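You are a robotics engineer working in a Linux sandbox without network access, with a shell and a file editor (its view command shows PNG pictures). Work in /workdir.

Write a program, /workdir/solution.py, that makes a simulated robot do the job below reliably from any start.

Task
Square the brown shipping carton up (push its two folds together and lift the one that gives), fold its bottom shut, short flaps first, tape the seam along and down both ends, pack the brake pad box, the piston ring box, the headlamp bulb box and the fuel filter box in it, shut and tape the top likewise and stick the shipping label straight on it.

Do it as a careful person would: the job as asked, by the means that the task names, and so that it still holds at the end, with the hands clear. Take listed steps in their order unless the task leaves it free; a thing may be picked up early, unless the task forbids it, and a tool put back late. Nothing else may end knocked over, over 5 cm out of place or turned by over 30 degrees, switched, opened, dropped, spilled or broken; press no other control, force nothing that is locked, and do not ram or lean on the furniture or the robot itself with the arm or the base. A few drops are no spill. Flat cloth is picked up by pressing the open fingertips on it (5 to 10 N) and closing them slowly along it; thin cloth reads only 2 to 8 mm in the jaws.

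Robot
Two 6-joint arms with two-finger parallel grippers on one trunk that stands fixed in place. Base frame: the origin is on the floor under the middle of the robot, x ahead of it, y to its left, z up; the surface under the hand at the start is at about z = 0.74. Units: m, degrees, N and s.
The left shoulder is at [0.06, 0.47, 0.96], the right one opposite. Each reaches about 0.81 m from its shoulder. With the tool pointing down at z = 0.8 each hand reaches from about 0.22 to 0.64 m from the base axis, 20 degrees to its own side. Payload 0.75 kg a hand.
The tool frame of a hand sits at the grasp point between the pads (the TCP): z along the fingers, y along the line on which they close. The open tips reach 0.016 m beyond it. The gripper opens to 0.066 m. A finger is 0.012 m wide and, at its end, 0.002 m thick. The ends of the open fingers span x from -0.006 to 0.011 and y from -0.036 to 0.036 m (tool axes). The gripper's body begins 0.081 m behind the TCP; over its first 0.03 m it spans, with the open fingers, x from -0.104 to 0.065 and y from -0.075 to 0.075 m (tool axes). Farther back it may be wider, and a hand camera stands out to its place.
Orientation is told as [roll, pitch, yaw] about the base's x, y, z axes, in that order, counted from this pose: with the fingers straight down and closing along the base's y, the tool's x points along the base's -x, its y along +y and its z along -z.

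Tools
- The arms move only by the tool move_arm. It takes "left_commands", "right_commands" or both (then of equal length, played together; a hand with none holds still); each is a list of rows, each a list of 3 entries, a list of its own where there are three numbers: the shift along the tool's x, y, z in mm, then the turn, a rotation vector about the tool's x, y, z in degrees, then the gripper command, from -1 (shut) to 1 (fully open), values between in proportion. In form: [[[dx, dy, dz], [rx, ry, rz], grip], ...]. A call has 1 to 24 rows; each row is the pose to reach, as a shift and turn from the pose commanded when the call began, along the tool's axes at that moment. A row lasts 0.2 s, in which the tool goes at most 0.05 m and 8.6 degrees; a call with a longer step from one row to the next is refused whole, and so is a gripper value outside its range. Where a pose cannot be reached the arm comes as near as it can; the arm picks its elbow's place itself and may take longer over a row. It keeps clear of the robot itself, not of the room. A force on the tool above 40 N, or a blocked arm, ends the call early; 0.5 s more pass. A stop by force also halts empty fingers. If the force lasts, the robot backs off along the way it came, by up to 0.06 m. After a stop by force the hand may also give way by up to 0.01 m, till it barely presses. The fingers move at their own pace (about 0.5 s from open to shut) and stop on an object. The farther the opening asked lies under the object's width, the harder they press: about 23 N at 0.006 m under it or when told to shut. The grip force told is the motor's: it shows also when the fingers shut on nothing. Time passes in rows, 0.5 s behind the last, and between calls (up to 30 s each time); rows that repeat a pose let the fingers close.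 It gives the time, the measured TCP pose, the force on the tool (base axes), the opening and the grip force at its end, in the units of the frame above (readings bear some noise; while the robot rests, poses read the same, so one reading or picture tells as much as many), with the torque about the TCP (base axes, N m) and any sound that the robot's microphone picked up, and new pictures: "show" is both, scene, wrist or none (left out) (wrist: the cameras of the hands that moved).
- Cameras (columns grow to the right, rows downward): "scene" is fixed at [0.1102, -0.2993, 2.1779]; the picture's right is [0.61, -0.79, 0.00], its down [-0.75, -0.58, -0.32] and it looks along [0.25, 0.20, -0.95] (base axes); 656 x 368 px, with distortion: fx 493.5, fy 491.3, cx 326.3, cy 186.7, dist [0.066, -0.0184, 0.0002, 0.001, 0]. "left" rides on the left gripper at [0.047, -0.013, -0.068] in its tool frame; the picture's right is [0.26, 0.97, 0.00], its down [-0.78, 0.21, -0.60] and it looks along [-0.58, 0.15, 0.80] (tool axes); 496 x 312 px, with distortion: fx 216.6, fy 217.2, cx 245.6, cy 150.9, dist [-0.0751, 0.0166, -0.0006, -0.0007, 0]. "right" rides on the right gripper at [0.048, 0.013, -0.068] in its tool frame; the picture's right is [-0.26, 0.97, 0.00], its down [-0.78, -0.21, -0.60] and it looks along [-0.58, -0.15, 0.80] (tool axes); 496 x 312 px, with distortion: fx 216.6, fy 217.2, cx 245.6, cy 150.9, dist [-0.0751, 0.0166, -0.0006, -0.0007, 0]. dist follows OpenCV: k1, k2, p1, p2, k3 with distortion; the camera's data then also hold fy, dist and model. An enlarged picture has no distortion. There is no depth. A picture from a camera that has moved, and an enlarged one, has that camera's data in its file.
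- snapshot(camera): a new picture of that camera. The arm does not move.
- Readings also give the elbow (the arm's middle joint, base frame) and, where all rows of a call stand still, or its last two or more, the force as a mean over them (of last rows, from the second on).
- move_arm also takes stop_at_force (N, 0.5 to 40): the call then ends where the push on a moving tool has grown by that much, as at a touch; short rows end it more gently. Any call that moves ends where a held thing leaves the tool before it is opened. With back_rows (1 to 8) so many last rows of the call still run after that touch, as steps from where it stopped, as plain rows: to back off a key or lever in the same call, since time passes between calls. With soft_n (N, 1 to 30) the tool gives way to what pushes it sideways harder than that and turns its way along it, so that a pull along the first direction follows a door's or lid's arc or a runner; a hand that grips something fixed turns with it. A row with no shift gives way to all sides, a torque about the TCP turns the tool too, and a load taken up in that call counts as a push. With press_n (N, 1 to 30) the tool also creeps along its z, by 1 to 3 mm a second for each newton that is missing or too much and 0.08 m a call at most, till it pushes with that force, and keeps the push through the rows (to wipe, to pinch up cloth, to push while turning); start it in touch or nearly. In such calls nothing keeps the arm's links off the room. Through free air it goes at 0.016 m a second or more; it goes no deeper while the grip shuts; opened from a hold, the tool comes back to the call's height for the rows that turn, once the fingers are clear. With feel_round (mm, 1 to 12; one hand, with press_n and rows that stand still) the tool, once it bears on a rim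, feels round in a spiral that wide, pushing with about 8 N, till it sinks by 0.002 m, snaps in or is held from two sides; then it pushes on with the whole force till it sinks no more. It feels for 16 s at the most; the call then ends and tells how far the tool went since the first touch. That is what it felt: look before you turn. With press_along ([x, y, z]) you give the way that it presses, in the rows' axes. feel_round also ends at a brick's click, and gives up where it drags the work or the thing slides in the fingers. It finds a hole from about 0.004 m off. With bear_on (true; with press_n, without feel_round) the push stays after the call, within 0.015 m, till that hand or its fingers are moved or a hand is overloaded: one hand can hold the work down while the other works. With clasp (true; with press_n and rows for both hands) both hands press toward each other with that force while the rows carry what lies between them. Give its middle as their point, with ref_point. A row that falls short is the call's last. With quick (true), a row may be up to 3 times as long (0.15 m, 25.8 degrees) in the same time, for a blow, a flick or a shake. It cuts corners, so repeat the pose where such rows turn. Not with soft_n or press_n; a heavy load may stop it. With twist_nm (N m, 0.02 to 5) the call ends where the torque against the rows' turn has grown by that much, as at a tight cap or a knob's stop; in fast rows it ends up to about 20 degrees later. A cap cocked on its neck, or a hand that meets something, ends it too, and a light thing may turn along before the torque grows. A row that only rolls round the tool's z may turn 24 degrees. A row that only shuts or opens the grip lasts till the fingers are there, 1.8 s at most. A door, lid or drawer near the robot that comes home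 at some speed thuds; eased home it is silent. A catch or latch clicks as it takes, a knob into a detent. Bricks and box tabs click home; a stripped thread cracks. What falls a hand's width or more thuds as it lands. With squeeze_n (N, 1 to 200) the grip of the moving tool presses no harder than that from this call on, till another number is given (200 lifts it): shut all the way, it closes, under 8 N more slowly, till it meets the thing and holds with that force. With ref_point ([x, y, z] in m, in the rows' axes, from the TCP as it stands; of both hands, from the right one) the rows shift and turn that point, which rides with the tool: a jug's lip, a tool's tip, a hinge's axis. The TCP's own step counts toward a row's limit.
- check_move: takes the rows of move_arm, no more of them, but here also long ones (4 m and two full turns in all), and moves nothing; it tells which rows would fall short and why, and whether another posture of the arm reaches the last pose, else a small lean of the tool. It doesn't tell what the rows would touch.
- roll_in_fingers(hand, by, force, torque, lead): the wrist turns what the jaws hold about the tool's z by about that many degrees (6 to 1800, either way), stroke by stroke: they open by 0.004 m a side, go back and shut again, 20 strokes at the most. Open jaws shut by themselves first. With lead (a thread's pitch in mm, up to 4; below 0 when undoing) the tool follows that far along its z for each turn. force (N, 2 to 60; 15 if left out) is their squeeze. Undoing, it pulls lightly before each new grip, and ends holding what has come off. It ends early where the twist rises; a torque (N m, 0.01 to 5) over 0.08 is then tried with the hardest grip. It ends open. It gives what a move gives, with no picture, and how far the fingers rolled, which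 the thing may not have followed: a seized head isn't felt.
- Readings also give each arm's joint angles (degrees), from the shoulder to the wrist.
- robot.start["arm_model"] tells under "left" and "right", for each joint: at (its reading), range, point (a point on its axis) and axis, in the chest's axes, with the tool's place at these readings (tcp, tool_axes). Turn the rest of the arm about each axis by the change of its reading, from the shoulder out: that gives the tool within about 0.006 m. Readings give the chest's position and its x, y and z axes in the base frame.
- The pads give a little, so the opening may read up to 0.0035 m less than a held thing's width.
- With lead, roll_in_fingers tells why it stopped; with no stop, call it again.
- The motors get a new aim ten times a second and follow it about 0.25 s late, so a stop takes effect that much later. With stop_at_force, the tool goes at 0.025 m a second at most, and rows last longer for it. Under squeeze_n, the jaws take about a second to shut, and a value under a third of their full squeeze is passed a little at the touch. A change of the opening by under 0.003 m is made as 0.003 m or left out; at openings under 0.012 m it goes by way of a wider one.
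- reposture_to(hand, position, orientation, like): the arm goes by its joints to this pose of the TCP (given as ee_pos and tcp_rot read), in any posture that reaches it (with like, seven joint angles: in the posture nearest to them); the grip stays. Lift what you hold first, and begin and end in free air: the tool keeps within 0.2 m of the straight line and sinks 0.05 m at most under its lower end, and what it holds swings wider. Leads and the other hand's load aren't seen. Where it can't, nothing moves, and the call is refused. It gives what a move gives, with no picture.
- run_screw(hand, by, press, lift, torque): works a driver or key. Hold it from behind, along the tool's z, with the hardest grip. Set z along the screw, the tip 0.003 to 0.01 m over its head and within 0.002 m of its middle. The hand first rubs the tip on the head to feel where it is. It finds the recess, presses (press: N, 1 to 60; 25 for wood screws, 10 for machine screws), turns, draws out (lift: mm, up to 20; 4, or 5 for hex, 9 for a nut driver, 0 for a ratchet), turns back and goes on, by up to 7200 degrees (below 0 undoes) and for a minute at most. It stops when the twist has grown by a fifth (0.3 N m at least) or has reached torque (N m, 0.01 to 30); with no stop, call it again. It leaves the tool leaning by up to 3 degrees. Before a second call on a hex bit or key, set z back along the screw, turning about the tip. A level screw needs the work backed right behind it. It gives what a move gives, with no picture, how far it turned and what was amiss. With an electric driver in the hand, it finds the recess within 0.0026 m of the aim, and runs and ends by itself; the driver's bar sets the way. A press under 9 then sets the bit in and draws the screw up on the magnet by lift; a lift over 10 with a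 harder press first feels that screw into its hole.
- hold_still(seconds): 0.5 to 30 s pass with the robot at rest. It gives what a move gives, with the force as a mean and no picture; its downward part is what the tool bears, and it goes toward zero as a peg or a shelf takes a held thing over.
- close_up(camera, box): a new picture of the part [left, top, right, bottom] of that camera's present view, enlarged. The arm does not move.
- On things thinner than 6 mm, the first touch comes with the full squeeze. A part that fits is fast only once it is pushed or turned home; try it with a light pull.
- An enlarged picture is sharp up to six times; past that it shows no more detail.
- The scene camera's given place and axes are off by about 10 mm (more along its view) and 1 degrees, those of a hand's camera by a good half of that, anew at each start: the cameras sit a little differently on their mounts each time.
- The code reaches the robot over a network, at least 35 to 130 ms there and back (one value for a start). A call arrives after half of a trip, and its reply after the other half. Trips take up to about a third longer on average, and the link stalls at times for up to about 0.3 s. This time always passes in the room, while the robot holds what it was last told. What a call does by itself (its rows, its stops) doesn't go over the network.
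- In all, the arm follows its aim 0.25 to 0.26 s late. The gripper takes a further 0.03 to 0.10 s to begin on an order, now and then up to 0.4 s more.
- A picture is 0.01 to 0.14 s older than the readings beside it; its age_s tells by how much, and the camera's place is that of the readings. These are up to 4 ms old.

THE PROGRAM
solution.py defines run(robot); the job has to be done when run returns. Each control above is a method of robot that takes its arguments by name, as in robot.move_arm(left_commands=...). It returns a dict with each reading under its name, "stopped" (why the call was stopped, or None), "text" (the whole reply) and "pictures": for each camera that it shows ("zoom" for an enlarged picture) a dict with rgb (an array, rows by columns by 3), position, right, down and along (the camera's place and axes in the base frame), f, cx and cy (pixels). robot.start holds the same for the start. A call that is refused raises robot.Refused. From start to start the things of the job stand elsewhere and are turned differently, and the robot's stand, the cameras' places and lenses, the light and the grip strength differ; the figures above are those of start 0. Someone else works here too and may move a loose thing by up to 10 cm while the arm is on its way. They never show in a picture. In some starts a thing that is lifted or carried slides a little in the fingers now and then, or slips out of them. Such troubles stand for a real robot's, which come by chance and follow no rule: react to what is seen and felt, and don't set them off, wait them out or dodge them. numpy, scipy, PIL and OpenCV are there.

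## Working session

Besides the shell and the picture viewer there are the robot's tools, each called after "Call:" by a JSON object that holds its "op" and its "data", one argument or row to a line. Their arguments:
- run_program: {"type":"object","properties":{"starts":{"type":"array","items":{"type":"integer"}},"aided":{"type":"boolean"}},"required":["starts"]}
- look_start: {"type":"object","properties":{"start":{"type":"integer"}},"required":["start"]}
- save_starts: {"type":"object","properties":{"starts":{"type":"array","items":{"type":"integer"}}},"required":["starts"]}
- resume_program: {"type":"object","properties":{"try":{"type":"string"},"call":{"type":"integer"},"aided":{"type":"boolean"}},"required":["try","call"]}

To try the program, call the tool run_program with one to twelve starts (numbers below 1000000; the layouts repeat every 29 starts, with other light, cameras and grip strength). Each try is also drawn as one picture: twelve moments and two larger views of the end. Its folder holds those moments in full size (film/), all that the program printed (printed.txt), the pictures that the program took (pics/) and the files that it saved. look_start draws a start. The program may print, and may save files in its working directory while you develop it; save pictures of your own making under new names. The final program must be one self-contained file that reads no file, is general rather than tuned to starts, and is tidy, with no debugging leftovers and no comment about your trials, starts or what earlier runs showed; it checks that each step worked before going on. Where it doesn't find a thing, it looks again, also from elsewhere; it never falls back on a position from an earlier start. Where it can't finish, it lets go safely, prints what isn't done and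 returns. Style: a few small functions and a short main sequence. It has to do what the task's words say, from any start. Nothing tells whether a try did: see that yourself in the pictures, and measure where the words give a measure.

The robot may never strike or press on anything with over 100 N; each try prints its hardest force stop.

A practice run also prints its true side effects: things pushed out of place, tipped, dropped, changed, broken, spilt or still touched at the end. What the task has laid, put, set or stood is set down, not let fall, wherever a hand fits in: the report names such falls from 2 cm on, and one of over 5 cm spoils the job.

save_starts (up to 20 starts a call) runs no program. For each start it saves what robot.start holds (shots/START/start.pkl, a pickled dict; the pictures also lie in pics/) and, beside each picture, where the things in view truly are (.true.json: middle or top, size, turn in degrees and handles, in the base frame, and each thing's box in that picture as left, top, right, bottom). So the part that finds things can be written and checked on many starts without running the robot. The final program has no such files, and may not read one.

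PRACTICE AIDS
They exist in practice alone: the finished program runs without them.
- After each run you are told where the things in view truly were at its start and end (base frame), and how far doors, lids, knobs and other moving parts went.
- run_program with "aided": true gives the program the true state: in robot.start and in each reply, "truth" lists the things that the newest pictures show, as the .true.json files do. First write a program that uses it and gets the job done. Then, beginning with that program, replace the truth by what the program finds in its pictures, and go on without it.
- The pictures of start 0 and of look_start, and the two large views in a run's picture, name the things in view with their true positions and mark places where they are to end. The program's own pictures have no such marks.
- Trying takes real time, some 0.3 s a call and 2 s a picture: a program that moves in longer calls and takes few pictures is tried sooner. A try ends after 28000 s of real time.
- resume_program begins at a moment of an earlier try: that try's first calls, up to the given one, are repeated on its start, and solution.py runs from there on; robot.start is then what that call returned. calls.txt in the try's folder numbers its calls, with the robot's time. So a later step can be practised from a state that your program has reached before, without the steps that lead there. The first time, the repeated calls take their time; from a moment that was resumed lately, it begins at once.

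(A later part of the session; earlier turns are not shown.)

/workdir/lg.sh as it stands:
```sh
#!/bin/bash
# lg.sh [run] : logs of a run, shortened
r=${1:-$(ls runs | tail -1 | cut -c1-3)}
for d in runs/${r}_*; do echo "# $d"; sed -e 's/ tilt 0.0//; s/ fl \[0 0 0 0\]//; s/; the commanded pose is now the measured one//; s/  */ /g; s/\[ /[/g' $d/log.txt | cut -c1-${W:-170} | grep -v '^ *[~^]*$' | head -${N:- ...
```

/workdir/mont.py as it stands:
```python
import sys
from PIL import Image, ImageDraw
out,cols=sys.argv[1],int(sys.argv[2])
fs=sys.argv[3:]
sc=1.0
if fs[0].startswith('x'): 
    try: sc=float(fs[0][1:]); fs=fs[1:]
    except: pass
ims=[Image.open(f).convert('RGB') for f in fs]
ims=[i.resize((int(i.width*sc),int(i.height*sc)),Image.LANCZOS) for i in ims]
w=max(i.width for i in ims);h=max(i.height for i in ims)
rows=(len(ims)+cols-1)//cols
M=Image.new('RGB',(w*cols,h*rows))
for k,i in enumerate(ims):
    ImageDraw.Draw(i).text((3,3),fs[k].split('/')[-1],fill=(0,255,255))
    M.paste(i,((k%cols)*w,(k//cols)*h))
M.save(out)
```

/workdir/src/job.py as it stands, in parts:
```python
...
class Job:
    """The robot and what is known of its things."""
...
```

Call:
{"op": "run_program", "data": {
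  "starts": [0,15,25,28],
  "aided": true
}}

```text
start 0: the program ran to its end; ended at 430 s after 277 calls; force stops 0; side effects: spares carton back bottom is still touched; spares carton front bottom is still touched; tape gun is still touched; picture: runs/115_start0/film.png
truly, at the start (base frame, m): brake pad box middle [0.385, -0.308, 0.764], turned -11.0 degrees; brown shipping carton inside top [0.425, 0.125, 0.828], turned -90.0 degrees; piston ring box middle [0.372, -0.407, 0.76], turned -4.0 degrees; headlamp bulb box middle [0.534, -0.327, 0.769], turned -6.0 degrees; fuel filter box middle [0.521, -0.426, 0.768], turned -9.0 degrees; shipping label middle [0.555, 0.522, 0.824], turned -90.0 degrees; brown shipping carton left bottom flap middle [0.38, 0.16, 0.749], turned to 0.0 degrees (shut 90.0, open 0.0); brown shipping carton front bottom flap middle [0.376, 0.125, 0.742], turned to 0.0 degrees (shut 90.0, open 0.0); brown shipping carton left wall middle [0.47, 0.16, 0.749], turned to 2.0 degrees (shut 90.0, open 0.0); brown shipping carton back bottom flap middle [0.376, -0.045, 0.752], turned to 0.0 degrees (shut 90.0, open 0.0); brown shipping carton back wall middle [0.47, -0.045, 0.752], turned to 178.0 degrees (shut 90.0, open 0.0); brown shipping carton left top flap middle [0.56, 0.16, 0.749], turned to 0.0 degrees (shut 90.0, open 0.0); brown shipping carton front top flap middle [0.564, 0.125, 0.742], turned to 0.0 degrees (shut 90.0, open 0.0); brown shipping carton back top flap middle [0.564, -0.045, 0.752], turned to 0.0 degrees (shut 90.0, open 0.0); spares board middle [0.463, -0.368, 0.75], turned -97.0 degrees; red tape gun middle [0.494, 0.375, 0.778], turned 0.0 degrees
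truly, at the end (base frame, m): brown shipping carton middle [0.174, 0.172, 0.843], turned -91.0 degrees; brake pad box middle [0.385, -0.308, 0.764], turned -11.0 degrees; piston ring box middle [0.372, -0.407, 0.76], turned -4.0 degrees; headlamp bulb box middle [0.534, -0.327, 0.769], turned -6.0 degrees; fuel filter box middle [0.521, -0.426, 0.768], turned -9.0 degrees; shipping label middle [0.555, 0.522, 0.824], turned -90.0 degrees; brown shipping carton left bottom flap middle [0.244, 0.253, 0.914], turned to 91.2 degrees (shut 90.0, open 0.0); brown shipping carton back bottom flap middle [0.282, 0.176, 0.932], turned to 90.3 degrees (shut 90.0, open 0.0); brown shipping carton front bottom flap middle [0.199, 0.172, 0.904], turned to 90.4 degrees (shut 90.0, open 0.0); red tape gun middle [0.233, 0.1, 1.1], turned 178.0 degrees; brown shipping carton left wall middle [0.258, 0.295, 0.87], turned to 91.9 degrees (shut 90.0, open 0.0); brown shipping carton back wall middle [0.339, 0.175, 0.898], turned to 88.1 degrees (shut 90.0, open 0.0); brown shipping carton right bottom flap middle [0.24, 0.095, 0.912], turned to 92.4 degrees (shut 90.0, open 0.0); brown shipping carton left top flap middle [0.286, 0.285, 0.786], turned to 13.5 degrees (shut 90.0, open 0.0); brown shipping carton right wall middle [0.255, 0.052, 0.87], turned to 91.9 degrees (shut 90.0, open 0.0); brown shipping carton back top flap middle [0.368, 0.175, 0.808], turned to 0.6 degrees (shut 90.0, open 0.0)
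truly, parts that move: brown shipping carton left bottom flap turns from 90 (shut) to 0 (open) degrees: 0 at the start, 0 to 152.2 on the way, 91.2 at the end; brown shipping carton front bottom flap turns from 90 (shut) to 0 (open) degrees: 0 at the start, -47 to 90.4 on the way, 90.4 at the end; brown shipping carton left wall turns from 90 (shut) to 0 (open) degrees: 2 at the start, 2 to 135 on the way, 91.9 at the end; brown shipping carton back bottom flap turns from 90 (shut) to 0 (open) degrees: 0 at the start, -38.4 to 90.3 on the way, 90.3 at the end; brown shipping carton back wall turns from 90 (shut) to 0 (open) degrees: 178 at the start, 45 to 178 on the way, 88.1 at the end; brown shipping carton left top flap turns from 90 (shut) to 0 (open) degrees: 0 at the start, -1.2 to 13.5 on the way, 13.5 at the end; brown shipping carton front top flap turns from 90 (shut) to 0 (open) degrees: 0 at the start, -1.6 to 7.8 on the way, 1.1 at the end; brown shipping carton back top flap turns from 90 (shut) to 0 (open) degrees: 0 at the start, -3.7 to 1.6 on the way, 0.6 at the end

start 15: the program ran to its end; ended at 293 s after 181 calls; force stops 0; side effects: spares carton back bottom is still touched; spares carton front bottom is still touched; tape gun is still touched; picture: runs/115_start15/film.png
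truly, at the start (base frame, m): brake pad box middle [0.449, -0.461, 0.764], turned -91.0 degrees; brown shipping carton inside top [0.301, -0.066, 0.828], turned -87.0 degrees; piston ring box middle [0.349, -0.467, 0.76], turned -84.0 degrees; headlamp bulb box middle [0.458, -0.611, 0.769], turned -86.0 degrees; fuel filter box middle [0.358, -0.617, 0.768], turned -89.0 degrees; shipping label middle [0.468, 0.368, 0.824], turned -87.0 degrees; brown shipping carton left bottom flap middle [0.254, -0.033, 0.749], turned to 0.0 degrees (shut 90.0, open 0.0); brown shipping carton left wall middle [0.344, -0.029, 0.749], turned to 2.0 degrees (shut 90.0, open 0.0); brown shipping carton front bottom flap middle [0.252, -0.069, 0.742], turned to 0.0 degrees (shut 90.0, open 0.0); brown shipping carton left top flap middle [0.434, -0.025, 0.749], turned to 0.0 degrees (shut 90.0, open 0.0); brown shipping carton front top flap middle [0.439, -0.06, 0.742], turned to 0.0 degrees (shut 90.0, open 0.0); brown shipping carton back bottom flap middle [0.26, -0.238, 0.752], turned to 0.0 degrees (shut 90.0, open 0.0); brown shipping carton back wall middle [0.354, -0.234, 0.752], turned to 178.0 degrees (shut 90.0, open 0.0); brown shipping carton back top flap middle [0.447, -0.229, 0.752], turned to 0.0 degrees (shut 90.0, open 0.0); red tape gun middle [0.415, 0.218, 0.778], turned 3.0 degrees; spares board middle [0.404, -0.549, 0.75], turned -177.0 degrees
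truly, at the end (base frame, m): brown shipping carton middle [0.309, 0.041, 0.876], turned -155.0 degrees; brake pad box middle [0.449, -0.461, 0.764], turned -91.0 degrees; brown shipping carton inside top [0.345, -0.038, 0.921], turned -155.0 degrees; piston ring box middle [0.349, -0.467, 0.76], turned -84.0 degrees; headlamp bulb box middle [0.458, -0.611, 0.769], turned -86.0 degrees; fuel filter box middle [0.358, -0.617, 0.768], turned -89.0 degrees; shipping label middle [0.468, 0.368, 0.824], turned -87.0 degrees; brown shipping carton left bottom flap middle [0.417, -0.004, 0.913], turned to 103.6 degrees (shut 90.0, open 0.0); brown shipping carton back bottom flap middle [0.363, -0.078, 0.926], turned to 90.8 degrees (shut 90.0, open 0.0); brown shipping carton front bottom flap middle [0.327, 0.002, 0.926], turned to 91.0 degrees (shut 90.0, open 0.0); red tape gun middle [0.271, -0.083, 1.112], turned 119.0 degrees; brown shipping carton left wall middle [0.455, 0.013, 0.876], turned to 89.5 degrees (shut 90.0, open 0.0); brown shipping carton back wall middle [0.381, -0.117, 0.876], turned to 90.5 degrees (shut 90.0, open 0.0); brown shipping carton right bottom flap middle [0.273, -0.072, 0.915], turned to 100.8 degrees (shut 90.0, open 0.0); brown shipping carton left top flap middle [0.455, 0.013, 0.786], turned to 0.1 degrees (shut 90.0, open 0.0); brown shipping carton right wall middle [0.234, -0.09, 0.876], turned to 89.5 degrees (shut 90.0, open 0.0)
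truly, parts that move: brown shipping carton left bottom flap turns from 90 (shut) to 0 (open) degrees: 0 at the start, 0 to 156.3 on the way, 103.6 at the end; brown shipping carton left wall turns from 90 (shut) to 0 (open) degrees: 2 at the start, 2 to 135 on the way, 89.5 at the end; brown shipping carton front bottom flap turns from 90 (shut) to 0 (open) degrees: 0 at the start, -47 to 91 on the way, 91 at the end; brown shipping carton left top flap turns from 90 (shut) to 0 (open) degrees: 0 at the start, 0 to 0.1 on the way, 0.1 at the end; brown shipping carton front top flap turns from 90 (shut) to 0 (open) degrees: 0 at the start, -3.3 to 5.2 on the way, 3.5 at the end; brown shipping carton back bottom flap turns from 90 (shut) to 0 (open) degrees: 0 at the start, -44.2 to 90.8 on the way, 90.8 at the end; brown shipping carton back wall turns from 90 (shut) to 0 (open) degrees: 178 at the start, 45 to 178 on the way, 90.5 at the end; brown shipping carton back top flap turns from 90 (shut) to 0 (open) degrees: 0 at the start, -1.4 to 0.6 on the way, -1.4 at the end

start 25: the program ran to its end; ended at 353 s after 221 calls; force stops 1, the hardest at 40 N; side effects: spares carton left bottom is still touched; spares carton back bottom is still touched; spares carton right bottom is still touched; picture: runs/115_start25/film.png
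truly, at the start (base frame, m): brake pad box middle [0.453, -0.349, 0.764], turned -9.0 degrees; brown shipping carton inside top [0.433, 0.005, 0.828], turned -97.0 degrees; piston ring box middle [0.445, -0.448, 0.76], turned -2.0 degrees; headlamp bulb box middle [0.603, -0.361, 0.769], turned -4.0 degrees; fuel filter box middle [0.595, -0.46, 0.768], turned -7.0 degrees; shipping label middle [0.594, 0.409, 0.824], turned -88.0 degrees; brown shipping carton left bottom flap middle [0.392, 0.045, 0.749], turned to 0.0 degrees (shut 90.0, open 0.0); brown shipping carton front bottom flap middle [0.384, 0.011, 0.742], turned to 0.0 degrees (shut 90.0, open 0.0); brown shipping carton left wall middle [0.481, 0.034, 0.749], turned to 2.0 degrees (shut 90.0, open 0.0); brown shipping carton left top flap middle [0.57, 0.023, 0.749], turned to 0.0 degrees (shut 90.0, open 0.0); brown shipping carton back bottom flap middle [0.363, -0.158, 0.752], turned to 0.0 degrees (shut 90.0, open 0.0); brown shipping carton front top flap middle [0.57, -0.012, 0.742], turned to 0.0 degrees (shut 90.0, open 0.0); red tape gun middle [0.538, 0.26, 0.778], turned 2.0 degrees; brown shipping carton back wall middle [0.456, -0.169, 0.752], turned to 178.0 degrees (shut 90.0, open 0.0); laundry basket middle [0.565, -0.845, 0.782], turned -90.0 degrees; orange work t-shirt middle [0.582, -0.843, 0.788], its own corners (two of the hem, then the upper outer ends) [[0.581, -0.715, 0.754], [0.607, -0.851, 0.746], [0.46, -0.74, 0.745], [0.647, -0.764, 0.745]], the middle of its top edge [0.553, -0.972, 0.749], 13% lying open
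truly, at the end (base frame, m): brown shipping carton middle [0.548, 0.006, 0.876], turned -145.0 degrees; brake pad box middle [0.452, -0.35, 0.764], turned -7.0 degrees; brown shipping carton inside top [0.598, -0.065, 0.921], turned -145.0 degrees; piston ring box middle [0.445, -0.449, 0.76], turned -1.0 degrees; headlamp bulb box middle [0.602, -0.361, 0.769], turned -4.0 degrees; fuel filter box middle [0.595, -0.461, 0.768], turned -7.0 degrees; shipping label middle [0.594, 0.409, 0.824], turned -88.0 degrees; brown shipping carton front bottom flap middle [0.543, 0.013, 0.969], turned to -12.0 degrees (shut 90.0, open 0.0); brown shipping carton left bottom flap middle [0.662, -0.02, 0.916], turned to 99.7 degrees (shut 90.0, open 0.0); brown shipping carton back bottom flap middle [0.622, -0.102, 0.927], turned to 90.6 degrees (shut 90.0, open 0.0); brown shipping carton right bottom flap middle [0.533, -0.112, 0.918], turned to 96.7 degrees (shut 90.0, open 0.0); brown shipping carton left wall middle [0.697, 0.004, 0.876], turned to 89.1 degrees (shut 90.0, open 0.0); brown shipping carton back wall middle [0.646, -0.138, 0.876], turned to 90.9 degrees (shut 90.0, open 0.0); brown shipping carton front top flap middle [0.548, 0.006, 0.783], turned to -0.3 degrees (shut 90.0, open 0.0); brown shipping carton right wall middle [0.498, -0.136, 0.876], turned to 89.1 degrees (shut 90.0, open 0.0); brown shipping carton left top flap middle [0.697, 0.004, 0.787], turned to 0.0 degrees (shut 90.0, open 0.0)
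truly, parts that move: brown shipping carton left bottom flap turns from 90 (shut) to 0 (open) degrees: 0 at the start, 0 to 147.3 on the way, 99.7 at the end; brown shipping carton front bottom flap turns from 90 (shut) to 0 (open) degrees: 0 at the start, -37.5 to 0.2 on the way, -12 at the end; brown shipping carton left wall turns from 90 (shut) to 0 (open) degrees: 2 at the start, 2 to 135 on the way, 89.1 at the end; brown shipping carton left top flap turns from 90 (shut) to 0 (open) degrees: 0 at the start, 0 to 0 on the way, 0 at the end; brown shipping carton back bottom flap turns from 90 (shut) to 0 (open) degrees: 0 at the start, -46.2 to 90.6 on the way, 90.6 at the end; brown shipping carton front top flap turns from 90 (shut) to 0 (open) degrees: 0 at the start, -4.9 to 0.9 on the way, -0.3 at the end; brown shipping carton back wall turns from 90 (shut) to 0 (open) degrees: 178 at the start, 45 to 178 on the way, 90.9 at the end; brown shipping carton back top flap turns from 90 (shut) to 0 (open) degrees: 0 at the start, 0 to 6.8 on the way, 2.5 at the end

start 28: the program ran to its end; ended at 244 s after 157 calls; force stops 0; side effects: none; picture: runs/115_start28/film.png
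truly, at the start (base frame, m): brake pad box middle [0.443, -0.271, 0.764], turned 13.0 degrees; brown shipping carton inside top [0.452, 0.163, 0.828], turned -98.0 degrees; piston ring box middle [0.472, -0.367, 0.76], turned 20.0 degrees; headlamp bulb box middle [0.587, -0.227, 0.769], turned 18.0 degrees; fuel filter box middle [0.616, -0.323, 0.768], turned 15.0 degrees; shipping label middle [0.605, 0.556, 0.824], turned -95.0 degrees; brown shipping carton front bottom flap middle [0.403, 0.171, 0.742], turned to 0.0 degrees (shut 90.0, open 0.0); brown shipping carton left bottom flap middle [0.412, 0.205, 0.749], turned to 0.0 degrees (shut 90.0, open 0.0); brown shipping carton back bottom flap middle [0.378, 0.003, 0.752], turned to 0.0 degrees (shut 90.0, open 0.0); brown shipping carton left wall middle [0.501, 0.192, 0.749], turned to 2.0 degrees (shut 90.0, open 0.0); brown shipping carton back wall middle [0.471, -0.011, 0.752], turned to 178.0 degrees (shut 90.0, open 0.0); brown shipping carton left top flap middle [0.59, 0.178, 0.749], turned to 0.0 degrees (shut 90.0, open 0.0); brown shipping carton front top flap middle [0.589, 0.143, 0.742], turned to 0.0 degrees (shut 90.0, open 0.0); brown shipping carton back top flap middle [0.564, -0.025, 0.752], turned to 0.0 degrees (shut 90.0, open 0.0); red tape gun middle [0.532, 0.415, 0.778], turned -5.0 degrees
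truly, at the end (base frame, m): brown shipping carton middle [0.341, 0.109, 0.876], turned -127.0 degrees; brake pad box middle [0.443, -0.271, 0.764], turned 13.0 degrees; brown shipping carton inside top [0.41, 0.056, 0.921], turned -127.0 degrees; piston ring box middle [0.472, -0.367, 0.76], turned 20.0 degrees; headlamp bulb box middle [0.587, -0.227, 0.769], turned 18.0 degrees; fuel filter box middle [0.616, -0.323, 0.768], turned 15.0 degrees; shipping label middle [0.605, 0.556, 0.824], turned -95.0 degrees; brown shipping carton front bottom flap middle [0.327, 0.12, 0.967], turned to -24.2 degrees (shut 90.0, open 0.0)
truly, parts that move: brown shipping carton front bottom flap turns from 90 (shut) to 0 (open) degrees: 0 at the start, -46.5 to 0.2 on the way, -24.2 at the end; brown shipping carton left bottom flap turns from 90 (shut) to 0 (open) degrees: 0 at the start, 0 to 156.9 on the way, 101.1 at the end; brown shipping carton back bottom flap turns from 90 (shut) to 0 (open) degrees: 0 at the start, -45.3 to 0 on the way, -23.6 at the end; brown shipping carton left wall turns from 90 (shut) to 0 (open) degrees: 2 at the start, 2 to 135 on the way, 87.7 at the end; brown shipping carton back wall turns from 90 (shut) to 0 (open) degrees: 178 at the start, 45 to 178 on the way, 92.3 at the end; brown shipping carton left top flap turns from 90 (shut) to 0 (open) degrees: 0 at the start, 0 to 0 on the way, -0 at the end; brown shipping carton front top flap turns from 90 (shut) to 0 (open) degrees: 0 at the start, -0.1 to 5.2 on the way, 0.4 at the end; brown shipping carton back top flap turns from 90 (shut) to 0 (open) degrees: 0 at the start, -0.3 to 0.7 on the way, 0.1 at the end
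```

```bash
cd /workdir; N=200 W=150 ./lg.sh | grep -v "^[0-9]* look" | cut -c1-140 | awk '/^== /{printf "%s ", $3"@"$5; next}{print}'
```

```text
# runs/115_start0
survey@1 square_up@6 Trying again to square the carton up: no room for a finger beside a fold
Trying again to square the carton up: no room for a finger beside a fold
Trying again to square the carton up: no room for a finger beside a fold
stand_up@95 spread@110 fold_short_flaps@135 fold_long_flaps@164 take_gun@235 tape_seam@252  NOTE 253 the right forearm leant on something, up to 5 N
 NOTE 254 the right forearm leant on something, up to 6 N
 NOTE 257 the right forearm leant on something, up to 7 N
 NOTE 258 the right forearm leant on something, up to 5 N
 NOTE 259 the right forearm leant on something, up to 5 N
 NOTE 260 the right forearm leant on something, up to 22 N
 NOTE 261 the right forearm leant on something, up to 22 N
 NOTE 262 the right forearm leant on something, up to 14 N
 NOTE 263 the right forearm leant on something, up to 11 N
 NOTE 264 the right forearm leant on something, up to 6 N
 NOTE 266 the right forearm leant on something, up to 6 N
 NOTE 267 the right forearm leant on something, up to 7 N
 NOTE 268 the right forearm leant on something, up to 9 N
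 NOTE 269 the right forearm leant on something, up to 9 N
 NOTE 270 the right forearm leant on something, up to 5 N
 NOTE 271 the right forearm leant on something, up to 11 N
 NOTE 272 the right forearm leant on something, up to 17 N
 NOTE 273 the right forearm leant on something, up to 18 N
 NOTE 274 the right forearm leant on something, up to 33 N | hardest press of base, trunk or arm so far: 32 N
 NOTE 275 the right forearm leant on something, up to 35 N | hardest press of base, trunk or arm so far: 35 N
 NOTE 276 the right forearm leant on something, up to 26 N | hardest press of base, trunk or arm so far: 35 N
 NOTE 277 the right forearm leant on something, up to 19 N | hardest press of base, trunk or arm so far: 35 N
 874, in tape_top
 roll_off(job, frames, -Z, (5, 8, 10), 10)
 File "solution.py", line 859, in roll_off
 aside, force = take_hold(job, frames[0], way, forces)
 File "solution.py", line 853, in take_hold
 raise Trouble('the tape did not take')
<run_path>.Trouble: the tape did not take
call@t # runs/115_start15
survey@1 square_up@6 stand_up@34 spread@54 fold_short_flaps@79 fold_long_flaps@110 take_gun@137 tape_seam@152  874, in tape_top
 roll_off(job, frames, -Z, (5, 8, 10), 10)
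 File "solution.py", line 859, in roll_off
 aside, force = take_hold(job, frames[0], way, forces)
 File "solution.py", line 853, in take_hold
 raise Trouble('the tape did not take')
<run_path>.Trouble: the tape did not take
call@t # runs/115_start25
survey@1 square_up@4 Trying again to square the carton up: no room for a finger beside a fold
 NOTE 47 stopped in row 11 (right hand): the force on the tool passed its limit at 40 N (the readings are from after the stop)
stand_up@75 spread@95 fold_short_flaps@116 fold_long_flaps@147 "solution.py", line 793, in fold_long_flaps
 job.until(lambda: min(job.look(hands=[LEFT]).flaps[2:]) > 82, lambda: bend_shut(job), 'fold the long flaps')
 File "solution.py", line 497, in until
 raise Trouble(f'could not {what}')
<run_path>.Trouble: could not fold the long flaps
call@t # runs/115_start28
survey@1 square_up@6 stand_up@34 spread@52 fold_short_flaps@73  File "solution.py", line 760, in fold_short_flaps
 job.until(lambda: min(job.look().flaps[:2]) > 85, lambda: bend_in(job), 'fold the short flaps')
 File "solution.py", line 497, in until
 raise Trouble(f'could not {what}')
<run_path>.Trouble: could not fold the short flaps
call@t 
```

```bash
cd /workdir; N=200 W=120 ./lg.sh | grep "look\|^==\|^#" | sed 's/ look//' | awk '/^== /{printf "[%s] ", $3; next}{print}'; sed -i 's/^for d in/for d in/' lg.sh
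```

```text
# runs/115_start0
[survey] [square_up] 15 (0.466,0.019) az 86 sh 2 lying 
35 (0.468,0.025) az 87 sh 2 lying 
55 (0.468,0.025) az 87 sh 2 lying 
75 (0.471,0.018) az 88 sh 2 lying 
95 (0.483,0.003) az 90 sh 91 lying 
[stand_up] 97 (0.483,0.003) az 90 sh 91 lying 
110 (0.373,0.061) az 54 sh 75 fl [-1 0 -1 0] 
[spread] 112 (0.373,0.061) az 54 sh 75 fl [-1 0 -1 0] 
135 (0.379,0.055) az 45 sh 94 fl [-1 0 -20 -25] 
[fold_short_flaps] 137 (0.379,0.055) az 45 sh 94 fl [-1 0 -20 -25] 
164 (0.375,0.052) az 44 sh 88 fl [90 90 -20 -24] 
[fold_long_flaps] 166 (0.375,0.052) az 44 sh 88 fl [90 90 -20 -24] 
191 (0.309,0.115) az 59 sh 88 fl [90 90 15 53] 
214 (0.265,0.152) az 85 sh 88 tilt 8.2 z 0.872 fl [91 91 22 53] 
235 (0.258,0.168) az 88 sh 92 tilt 17.4 z 0.871 fl [90 91 85 90] 
[take_gun] [tape_seam] [call] # runs/115_start15
[survey] [square_up] 14 (0.349,-0.147) az 93 sh 2 lying 
34 (0.358,-0.131) az 95 sh 90 lying 
[stand_up] 36 (0.358,-0.131) az 95 sh 90 lying 
54 (0.338,-0.035) az 44 sh 75 fl [0 0 -1 0] 
[spread] 56 (0.338,-0.035) az 44 sh 75 fl [0 0 -1 0] 
79 (0.337,-0.037) az 35 sh 98 fl [0 0 -23 -25] 
[fold_short_flaps] 81 (0.337,-0.037) az 35 sh 98 fl [0 0 -23 -25] 
110 (0.338,-0.051) az 27 sh 88 fl [101 101 -23 -24] 
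[fold_long_flaps] 112 (0.338,-0.051) az 27 sh 88 fl [101 101 -23 -24] 
137 (0.345,-0.039) az 25 sh 89 fl [101 104 91 91] 
[take_gun] [tape_seam] [call] # runs/115_start25
[survey] [square_up] 12 (0.467,-0.085) az 83 sh 2 lying 
32 (0.470,-0.068) az 84 sh 2 lying 
54 (0.477,-0.072) az 82 sh 76 lying 
75 (0.477,-0.107) az 83 sh 92 lying 
[stand_up] 77 (0.477,-0.107) az 83 sh 92 lying 
95 (0.411,0.018) az 50 sh 77 tilt 3.1 z 0.881 
[spread] 97 (0.411,0.018) az 50 sh 77 tilt 3.1 z 0.881 
116 (0.421,0.018) az 53 sh 84 tilt 3.0 z 0.881 fl [-1 0 -24 -19] 
[fold_short_flaps] 118 (0.421,0.018) az 53 sh 84 tilt 3.0 z 0.881 fl [-1 0 -24 -19] 
147 (0.421,0.012) az 53 sh 89 fl [92 88 -24 -19] 
[fold_long_flaps] 149 (0.421,0.012) az 53 sh 89 fl [92 88 -24 -19] 
174 (0.482,-0.015) az 48 sh 89 fl [92 105 82 -12] 
198 (0.540,-0.041) az 40 sh 90 fl [91 103 86 -12] 
221 (0.597,-0.066) az 35 sh 89 fl [97 100 91 -12] 
 job.until(lambda: min(job.look(hands=[LEFT]).flaps[2:]) > 82, lambda: bend_shut(job), 'fold the long flaps')
[call] # runs/115_start28
[survey] [square_up] 14 (0.484,0.063) az 82 sh 2 lying 
34 (0.494,0.045) az 86 sh 91 lying 
[stand_up] 36 (0.494,0.045) az 86 sh 91 lying 
52 (0.403,0.060) az 58 sh 76 fl [-1 0 0 0] 
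[spread] 54 (0.403,0.060) az 58 sh 76 fl [-1 0 0 0] 
73 (0.410,0.055) az 51 sh 92 fl [-1 0 -24 -24] 
[fold_short_flaps] 75 (0.410,0.055) az 51 sh 92 fl [-1 0 -24 -24] 
103 (0.409,0.057) az 52 sh 92 tilt 1.5 z 0.876 fl [-1 0 -24 -24] 
130 (0.409,0.057) az 52 sh 92 tilt 1.5 z 0.876 fl [-1 0 -24 -24] 
157 (0.408,0.057) az 52 sh 92 tilt 1.4 z 0.876 fl [-1 0 -24 -24] 
 job.until(lambda: min(job.look().flaps[:2]) > 85, lambda: bend_in(job), 'fold the short flaps')
[call] 
```

View /workdir/runs/115_start0/film.png

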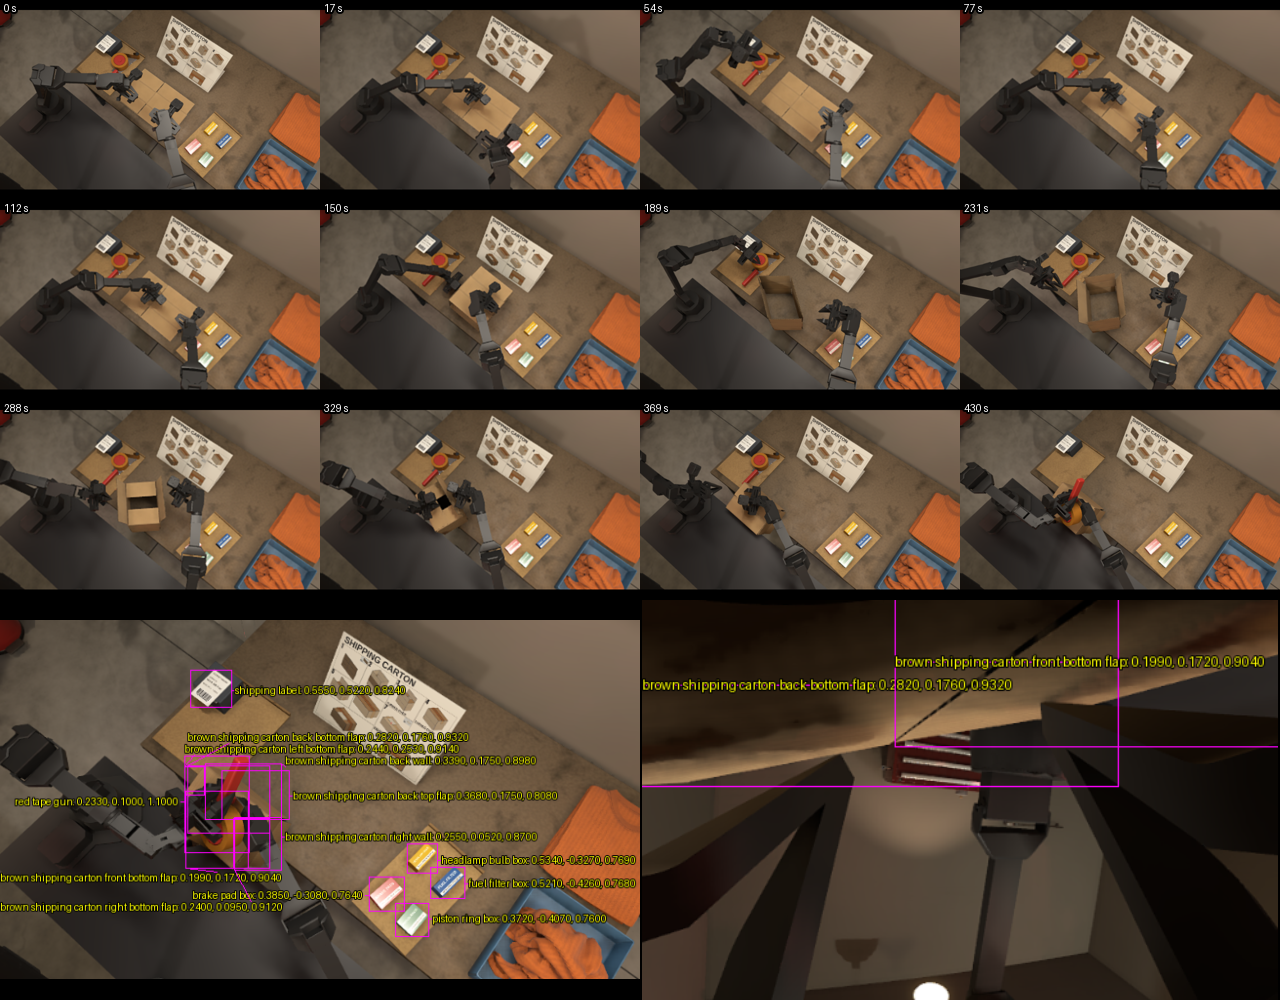

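```bash
cd /workdir; cat > x1t.py <<'EOF'
_until = Job.until
Job.until = lambda s, d, a, w, tries=3: _until(s, d, a, w, 1)
EOF
./b.py -r 115:0 5 -l 5 -v fold_long_flaps -c 3 -x x1t.py
```

```text
resume 115_start0 call 164
```

Call:
{"op": "resume_program", "data": {
  "try": "115_start0",
  "call": 164,
  "aided": true
}}

```text
start 0: the program ran to its end; ended at 326 s after 72 calls; force stops 0; side effects: spares carton is still touched; spares carton back bottom is still touched; picture: runs/116_start0/film.png
truly, at the start (base frame, m): brake pad box middle [0.385, -0.308, 0.764], turned -11.0 degrees; brown shipping carton inside top [0.425, 0.125, 0.828], turned -90.0 degrees; piston ring box middle [0.372, -0.407, 0.76], turned -4.0 degrees; headlamp bulb box middle [0.534, -0.327, 0.769], turned -6.0 degrees; fuel filter box middle [0.521, -0.426, 0.768], turned -9.0 degrees; shipping label middle [0.555, 0.522, 0.824], turned -90.0 degrees; brown shipping carton left bottom flap middle [0.38, 0.16, 0.749], turned to 0.0 degrees (shut 90.0, open 0.0); brown shipping carton front bottom flap middle [0.376, 0.125, 0.742], turned to 0.0 degrees (shut 90.0, open 0.0); brown shipping carton left wall middle [0.47, 0.16, 0.749], turned to 2.0 degrees (shut 90.0, open 0.0); brown shipping carton back bottom flap middle [0.376, -0.045, 0.752], turned to 0.0 degrees (shut 90.0, open 0.0); brown shipping carton back wall middle [0.47, -0.045, 0.752], turned to 178.0 degrees (shut 90.0, open 0.0); brown shipping carton left top flap middle [0.56, 0.16, 0.749], turned to 0.0 degrees (shut 90.0, open 0.0); brown shipping carton front top flap middle [0.564, 0.125, 0.742], turned to 0.0 degrees (shut 90.0, open 0.0); brown shipping carton back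 top flap middle [0.564, -0.045, 0.752], turned to 0.0 degrees (shut 90.0, open 0.0); spares board middle [0.463, -0.368, 0.75], turned -97.0 degrees; red tape gun middle [0.494, 0.375, 0.778], turned 0.0 degrees
truly, at the end (base frame, m): brown shipping carton middle [0.23, 0.169, 0.872], turned -119.0 degrees; brake pad box middle [0.385, -0.308, 0.764], turned -11.0 degrees; brown shipping carton inside top [0.302, 0.127, 0.922], turned -119.0 degrees; piston ring box middle [0.372, -0.407, 0.76], turned -4.0 degrees; headlamp bulb box middle [0.534, -0.327, 0.769], turned -6.0 degrees; fuel filter box middle [0.521, -0.426, 0.768], turned -9.0 degrees; shipping label middle [0.555, 0.522, 0.824], turned -90.0 degrees; brown shipping carton back wall middle [0.379, 0.08, 0.882], turned to 92.3 degrees (shut 90.0, open 0.0); brown shipping carton back bottom flap middle [0.369, 0.08, 0.975], turned to 3.7 degrees (shut 90.0, open 0.0); brown shipping carton back top flap middle [0.386, 0.081, 0.788], turned to -0.7 degrees (shut 90.0, open 0.0); brown shipping carton left bottom flap middle [0.337, 0.194, 0.927], turned to 90.0 degrees (shut 90.0, open 0.0); brown shipping carton left wall middle [0.362, 0.231, 0.883], turned to 87.7 degrees (shut 90.0, open 0.0); brown shipping carton right bottom flap middle [0.264, 0.054, 0.92], turned to 89.3 degrees (shut 90.0, open 0.0); brown shipping carton front bottom flap middle [0.252, 0.152, 0.953], turned to 48.6 degrees (shut 90.0, open 0.0); brown shipping carton right wall middle [0.246, 0.018, 0.871], turned to 87.7 degrees (shut 90.0, open 0.0); brown shipping carton left top flap middle [0.369, 0.233, 0.793], turned to 0.0 degrees (shut 90.0, open 0.0)
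truly, parts that move: brown shipping carton left bottom flap turns from 90 (shut) to 0 (open) degrees: 0 at the start, 0 to 152.2 on the way, 90 at the end; brown shipping carton front bottom flap turns from 90 (shut) to 0 (open) degrees: 0 at the start, -47 to 88.1 on the way, 48.6 at the end; brown shipping carton left wall turns from 90 (shut) to 0 (open) degrees: 2 at the start, 2 to 135 on the way, 87.7 at the end; brown shipping carton back bottom flap turns from 90 (shut) to 0 (open) degrees: 0 at the start, -38.4 to 21.6 on the way, 3.7 at the end; brown shipping carton back wall turns from 90 (shut) to 0 (open) degrees: 178 at the start, 45 to 178 on the way, 92.3 at the end; brown shipping carton left top flap turns from 90 (shut) to 0 (open) degrees: 0 at the start, 0 to 0 on the way, 0 at the end; brown shipping carton front top flap turns from 90 (shut) to 0 (open) degrees: 0 at the start, -1.6 to 8.3 on the way, 4 at the end; brown shipping carton back top flap turns from 90 (shut) to 0 (open) degrees: 0 at the start, -1.7 to 2.5 on the way, -0.7 at the end
```

```bash
cd /workdir; N=40 W=150 ./lg.sh; ./b.py -r 115:25 5 -l 5 -v fold_long_flaps -c 3 -x x1t.py
```

```text
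# runs/116_start0
== 5 fold_long_flaps call 165 t=272.6
166 look (0.375,0.052) az 44 sh 88 fl [90 90 -20 -24] 
 168 L [35 153 453] F[-1 3 -7] g0 R [-28 -233 177] F[-7 1 -2] g0 (0.375,0.052) az 44 sh 88 fl [90 90 -20 -24] 
 189 reached L [2 147 139] F[-1 -2 3] g0 R [9 -147 137] F[-5 1 -3] g0 
 192 reached L [1 147 90] F[-1 -2 1] g0 R [10 -147 90] F[7 -2 1] g0 
 194 L [2 119 101] F[2 4 -2] g0 R [8 -116 95] F[9 -2 -1] g0 (0.375,0.052) az 44 sh 88 fl [90 90 -18 -24] 
 196 L [-1 102 105] F[1 9 -4] g0 R [8 -96 103] F[13 -5 0] g0 (0.383,0.048) az 44 sh 88 tilt 0.8 z 0.878 fl [90 90 -5 -9] 
 198 L [3 70 99] F[1 10 1] g0 R [8 -81 99] F[11 -7 2] g0 (0.379,0.050) az 48 sh 88 fl [90 90 15 22] 
 200 L [2 48 84] F[2 11 6] g0 R [12 -81 86] F[10 -10 5] g0 (0.379,0.050) az 48 sh 88 fl [90 90 22 52] 
 202 L [2 2 61] F[0 3 5] g0 R [14 -97 70] F[1 -6 4] g0 (0.352,0.071) az 48 sh 88 fl [90 90 8 88] 
 204 L [4 -28 49] F[-2 -2 5] g0 R [7 -97 46] F[0 -1 2] g0 (0.329,0.091) az 48 sh 88 fl [90 90 3 85] 
 206 
 208 (0.329,0.092) az 48 sh 88 fl [90 90 3 85] 
 210 (0.328,0.092) az 48 sh 88 fl [90 90 3 85] 
 212 
 214 R [21 -96 58] F[-11 1 -1] g0 (0.328,0.092) az 48 sh 88 fl [90 90 3 86] 
 216 R [38 -95 79] F[-12 1 -1] g0 (0.328,0.093) az 48 sh 88 fl [90 90 3 86] 
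 218 R [44 -111 79] F[4 -2 2] g66 (0.317,0.100) az 47 sh 88 tilt 1.1 z 0.877 fl [90 90 4 79] 
 224 reached L [-17 -62 44] F[-1 1 3] g0 R [39 -118 62] F[7 -3 -1] g65 (0.306,0.124) az 61 sh 88 tilt 4.0 z 0.877 fl [89 90 5 68] 
 226 R [37 -118 59] F[-1 -2 2] g65 (0.305,0.124) az 61 sh 88 tilt 4.0 z 0.877 fl [89 90 5 68] 
 228 R [33 -120 43] F[-4 -2 3] g65 (0.305,0.124) az 61 sh 88 tilt 4.1 z 0.877 fl [89 90 6 69] 
 230 R [28 -125 19] F[-10 0 1] g65 (0.305,0.124) az 61 sh 88 tilt 4.2 z 0.877 fl [89 90 4 69] 
 232 L [-12 -51 88] F[-3 -5 -1] g0 (0.304,0.124) az 61 sh 88 tilt 4.5 z 0.877 fl [89 90 4 49] 
 234 L [5 6 142] F[-4 -4 0] g0 (0.304,0.124) az 62 sh 88 tilt 4.4 z 0.877 fl [89 90 4 49] 
236 look (0.304,0.125) az 61 sh 88 tilt 4.4 z 0.877 fl [89 90 4 49] 
 File "solution.py", line 1242, in <lambda>
 Job.until = lambda s, d, a, w, tries=3: _until(s, d, a, w, 1)
 File "solution.py", line 497, in until
 raise Trouble(f'could not {what}')
<run_path>.Trouble: could not fold the long flaps
== end call 236 t 326.2
resume 115_start25 call 147
```

Call:
{"op": "resume_program", "data": {
  "try": "115_start25",
  "call": 147,
  "aided": true
}}

```text
start 25: the program ran to its end; ended at 304 s after 74 calls; force stops 1, the hardest at 40 N; side effects: spares carton left bottom is still touched; spares carton back bottom is still touched; picture: runs/117_start25/film.png
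truly, at the start (base frame, m): brake pad box middle [0.453, -0.349, 0.764], turned -9.0 degrees; brown shipping carton inside top [0.433, 0.005, 0.828], turned -97.0 degrees; piston ring box middle [0.445, -0.448, 0.76], turned -2.0 degrees; headlamp bulb box middle [0.603, -0.361, 0.769], turned -4.0 degrees; fuel filter box middle [0.595, -0.46, 0.768], turned -7.0 degrees; shipping label middle [0.594, 0.409, 0.824], turned -88.0 degrees; brown shipping carton left bottom flap middle [0.392, 0.045, 0.749], turned to 0.0 degrees (shut 90.0, open 0.0); brown shipping carton front bottom flap middle [0.384, 0.011, 0.742], turned to 0.0 degrees (shut 90.0, open 0.0); brown shipping carton left wall middle [0.481, 0.034, 0.749], turned to 2.0 degrees (shut 90.0, open 0.0); brown shipping carton left top flap middle [0.57, 0.023, 0.749], turned to 0.0 degrees (shut 90.0, open 0.0); brown shipping carton back bottom flap middle [0.363, -0.158, 0.752], turned to 0.0 degrees (shut 90.0, open 0.0); brown shipping carton front top flap middle [0.57, -0.012, 0.742], turned to 0.0 degrees (shut 90.0, open 0.0); red tape gun middle [0.538, 0.26, 0.778], turned 2.0 degrees; brown shipping carton back wall middle [0.456, -0.169, 0.752], turned to 178.0 degrees (shut 90.0, open 0.0); laundry basket middle [0.565, -0.845, 0.782], turned -90.0 degrees; orange work t-shirt middle [0.582, -0.843, 0.788], its own corners (two of the hem, then the upper outer ends) [[0.581, -0.715, 0.754], [0.607, -0.851, 0.746], [0.46, -0.74, 0.745], [0.647, -0.764, 0.745]], the middle of its top edge [0.553, -0.972, 0.749], 13% lying open
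truly, at the end (base frame, m): brown shipping carton middle [0.419, 0.047, 0.876], turned -131.0 degrees; brake pad box middle [0.452, -0.35, 0.764], turned -7.0 degrees; brown shipping carton inside top [0.485, -0.01, 0.921], turned -131.0 degrees; piston ring box middle [0.445, -0.449, 0.76], turned -1.0 degrees; headlamp bulb box middle [0.602, -0.361, 0.769], turned -4.0 degrees; fuel filter box middle [0.595, -0.461, 0.768], turned -7.0 degrees; shipping label middle [0.594, 0.409, 0.824], turned -88.0 degrees; brown shipping carton front bottom flap middle [0.416, 0.05, 0.97], turned to -5.6 degrees (shut 90.0, open 0.0); brown shipping carton left bottom flap middle [0.539, 0.052, 0.914], turned to 102.9 degrees (shut 90.0, open 0.0); brown shipping carton back bottom flap middle [0.521, -0.036, 0.934], turned to 80.7 degrees (shut 90.0, open 0.0); brown shipping carton left wall middle [0.566, 0.084, 0.876], turned to 91.3 degrees (shut 90.0, open 0.0); brown shipping carton right bottom flap middle [0.434, -0.067, 0.922], turned to 91.5 degrees (shut 90.0, open 0.0); brown shipping carton front top flap middle [0.419, 0.046, 0.783], turned to 0.7 degrees (shut 90.0, open 0.0); brown shipping carton back wall middle [0.553, -0.063, 0.876], turned to 88.7 degrees (shut 90.0, open 0.0); brown shipping carton right wall middle [0.407, -0.101, 0.876], turned to 91.3 degrees (shut 90.0, open 0.0); brown shipping carton left top flap middle [0.566, 0.084, 0.787], turned to 0.0 degrees (shut 90.0, open 0.0)
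truly, parts that move: brown shipping carton left bottom flap turns from 90 (shut) to 0 (open) degrees: 0 at the start, 0 to 147.3 on the way, 102.9 at the end; brown shipping carton front bottom flap turns from 90 (shut) to 0 (open) degrees: 0 at the start, -37.5 to 3.4 on the way, -5.6 at the end; brown shipping carton left wall turns from 90 (shut) to 0 (open) degrees: 2 at the start, 2 to 135 on the way, 91.3 at the end; brown shipping carton left top flap turns from 90 (shut) to 0 (open) degrees: 0 at the start, 0 to 0 on the way, 0 at the end; brown shipping carton back bottom flap turns from 90 (shut) to 0 (open) degrees: 0 at the start, -46.2 to 87.8 on the way, 80.7 at the end; brown shipping carton front top flap turns from 90 (shut) to 0 (open) degrees: 0 at the start, -2.7 to 0.8 on the way, 0.7 at the end; brown shipping carton back wall turns from 90 (shut) to 0 (open) degrees: 178 at the start, 45 to 178 on the way, 88.7 at the end; brown shipping carton back top flap turns from 90 (shut) to 0 (open) degrees: 0 at the start, 0 to 6.8 on the way, 0.8 at the end
```

```bash
cd /workdir; N=40 W=150 ./lg.sh; python3 mont.py v/m.png 3 runs/115_start28/010*carton.png runs/115_start25/0147*.png runs/115_start25/0174*.png; ls runs/115_start28
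```

```text
# runs/117_start25
== 5 fold_long_flaps call 148 t=244.1
149 look (0.421,0.012) az 53 sh 89 fl [92 88 -24 -19] 
 151 L [169 31 281] F[2 -9 4] g0 R [-201 -74 476] F[2 -1 0] g0 (0.421,0.012) az 53 sh 89 fl [92 88 -24 -19] 
 171 reached L [2 147 139] F[0 0 4] g0 R [10 -147 151] F[-12 6 -3] g0 
 176 reached L [1 146 88] F[-1 -1 2] g0 R [11 -147 97] F[8 -3 2] g0 
 178 L [1 117 97] F[3 5 -1] g0 R [11 -113 96] F[8 -3 -2] g0 (0.421,0.012) az 53 sh 89 fl [92 88 -22 -19] 
 180 L [-9 96 103] F[3 9 -2] g0 R [9 -96 105] F[8 -6 -1] g0 (0.428,0.012) az 51 sh 88 fl [92 88 -9 -7] 
 182 L [-8 89 93] F[2 11 0] g0 R [10 -61 106] F[7 -8 1] g0 (0.441,-0.000) az 50 sh 88 tilt 1.9 z 0.879 fl [92 88 25 -4] 
 184 L [-11 88 73] F[2 14 0] g0 R [10 -35 88] F[12 -10 5] g0 (0.455,-0.012) az 50 sh 88 fl [92 88 52 3] 
 186 L [-13 90 53] F[1 11 6] g0 R [10 -1 64] F[10 -7 4] g0 (0.465,-0.019) az 50 sh 88 fl [92 89 84 -5] 
 188 L [-5 90 37] F[-1 -2 1] g0 R [6 21 52] F[-2 0 4] g0 (0.466,-0.021) az 50 sh 88 fl [92 90 87 -6] 
 190 
 192 (0.466,-0.021) az 50 sh 88 fl [92 90 88 -6] 
 194 
 196 
 198 R [15 23 66] F[-13 3 2] g0 (0.469,-0.015) az 50 sh 92 fl [92 89 76 -6] 
 200 R [29 27 84] F[-8 2 0] g0 (0.471,-0.013) az 50 sh 92 fl [92 89 55 -6] 
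 202 R [16 42 83] F[6 -1 4] g66 (0.489,-0.010) az 49 sh 92 fl [92 89 52 -6] 
 208 reached R [45 70 80] F[9 -1 2] g66 (0.486,-0.008) az 49 sh 91 fl [92 89 58 -6] 
 210 R [42 69 66] F[-12 1 0] g66 (0.486,-0.008) az 49 sh 91 fl [92 89 64 -6] 
 212 R [40 68 48] F[-13 2 2] g66 (0.486,-0.008) az 49 sh 91 fl [92 92 74 -6] 
 214 R [39 68 37] F[-4 2 4] g66 (0.486,-0.008) az 49 sh 91 fl [92 102 80 -6] 
 216 L [-29 109 82] F[-2 -6 -2] g0 
 218 L [-33 169 136] F[-2 -6 0] g0 
221 look (0.486,-0.008) az 49 sh 91 fl [92 103 81 -6] 
 File "solution.py", line 1242, in <lambda>
 Job.until = lambda s, d, a, w, tries=3: _until(s, d, a, w, 1)
 File "solution.py", line 497, in until
 raise Trouble(f'could not {what}')
<run_path>.Trouble: could not fold the long flaps
== end call 221 t 303.5
0004_survey_flat.pkl
0004_survey_flat.png
0005_survey_gun.pkl
0005_survey_gun.png
0006_survey_goods.pkl
0006_survey_goods.png
0014_square_up_carton.pkl
0014_square_up_carton.png
0034_square_up_carton.pkl
0034_square_up_carton.png
0036_stand_up_carton.pkl
0036_stand_up_carton.png
0052_stand_up_carton.pkl
0052_stand_up_carton.png
0054_spread_carton.pkl
0054_spread_carton.png
0073_spread_carton.pkl
0073_spread_carton.png
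0075_fold_short_flaps_carton.pkl
0075_fold_short_flaps_carton.png
0103_fold_short_flaps_carton.pkl
0103_fold_short_flaps_carton.png
0130_fold_short_flaps_carton.pkl
0130_fold_short_flaps_carton.png
0157_fold_short_flaps_carton.pkl
0157_fold_short_flaps_carton.png
calls.txt
film
film.png
log.txt
pics
printed.txt
solution.py
state.pkl
```

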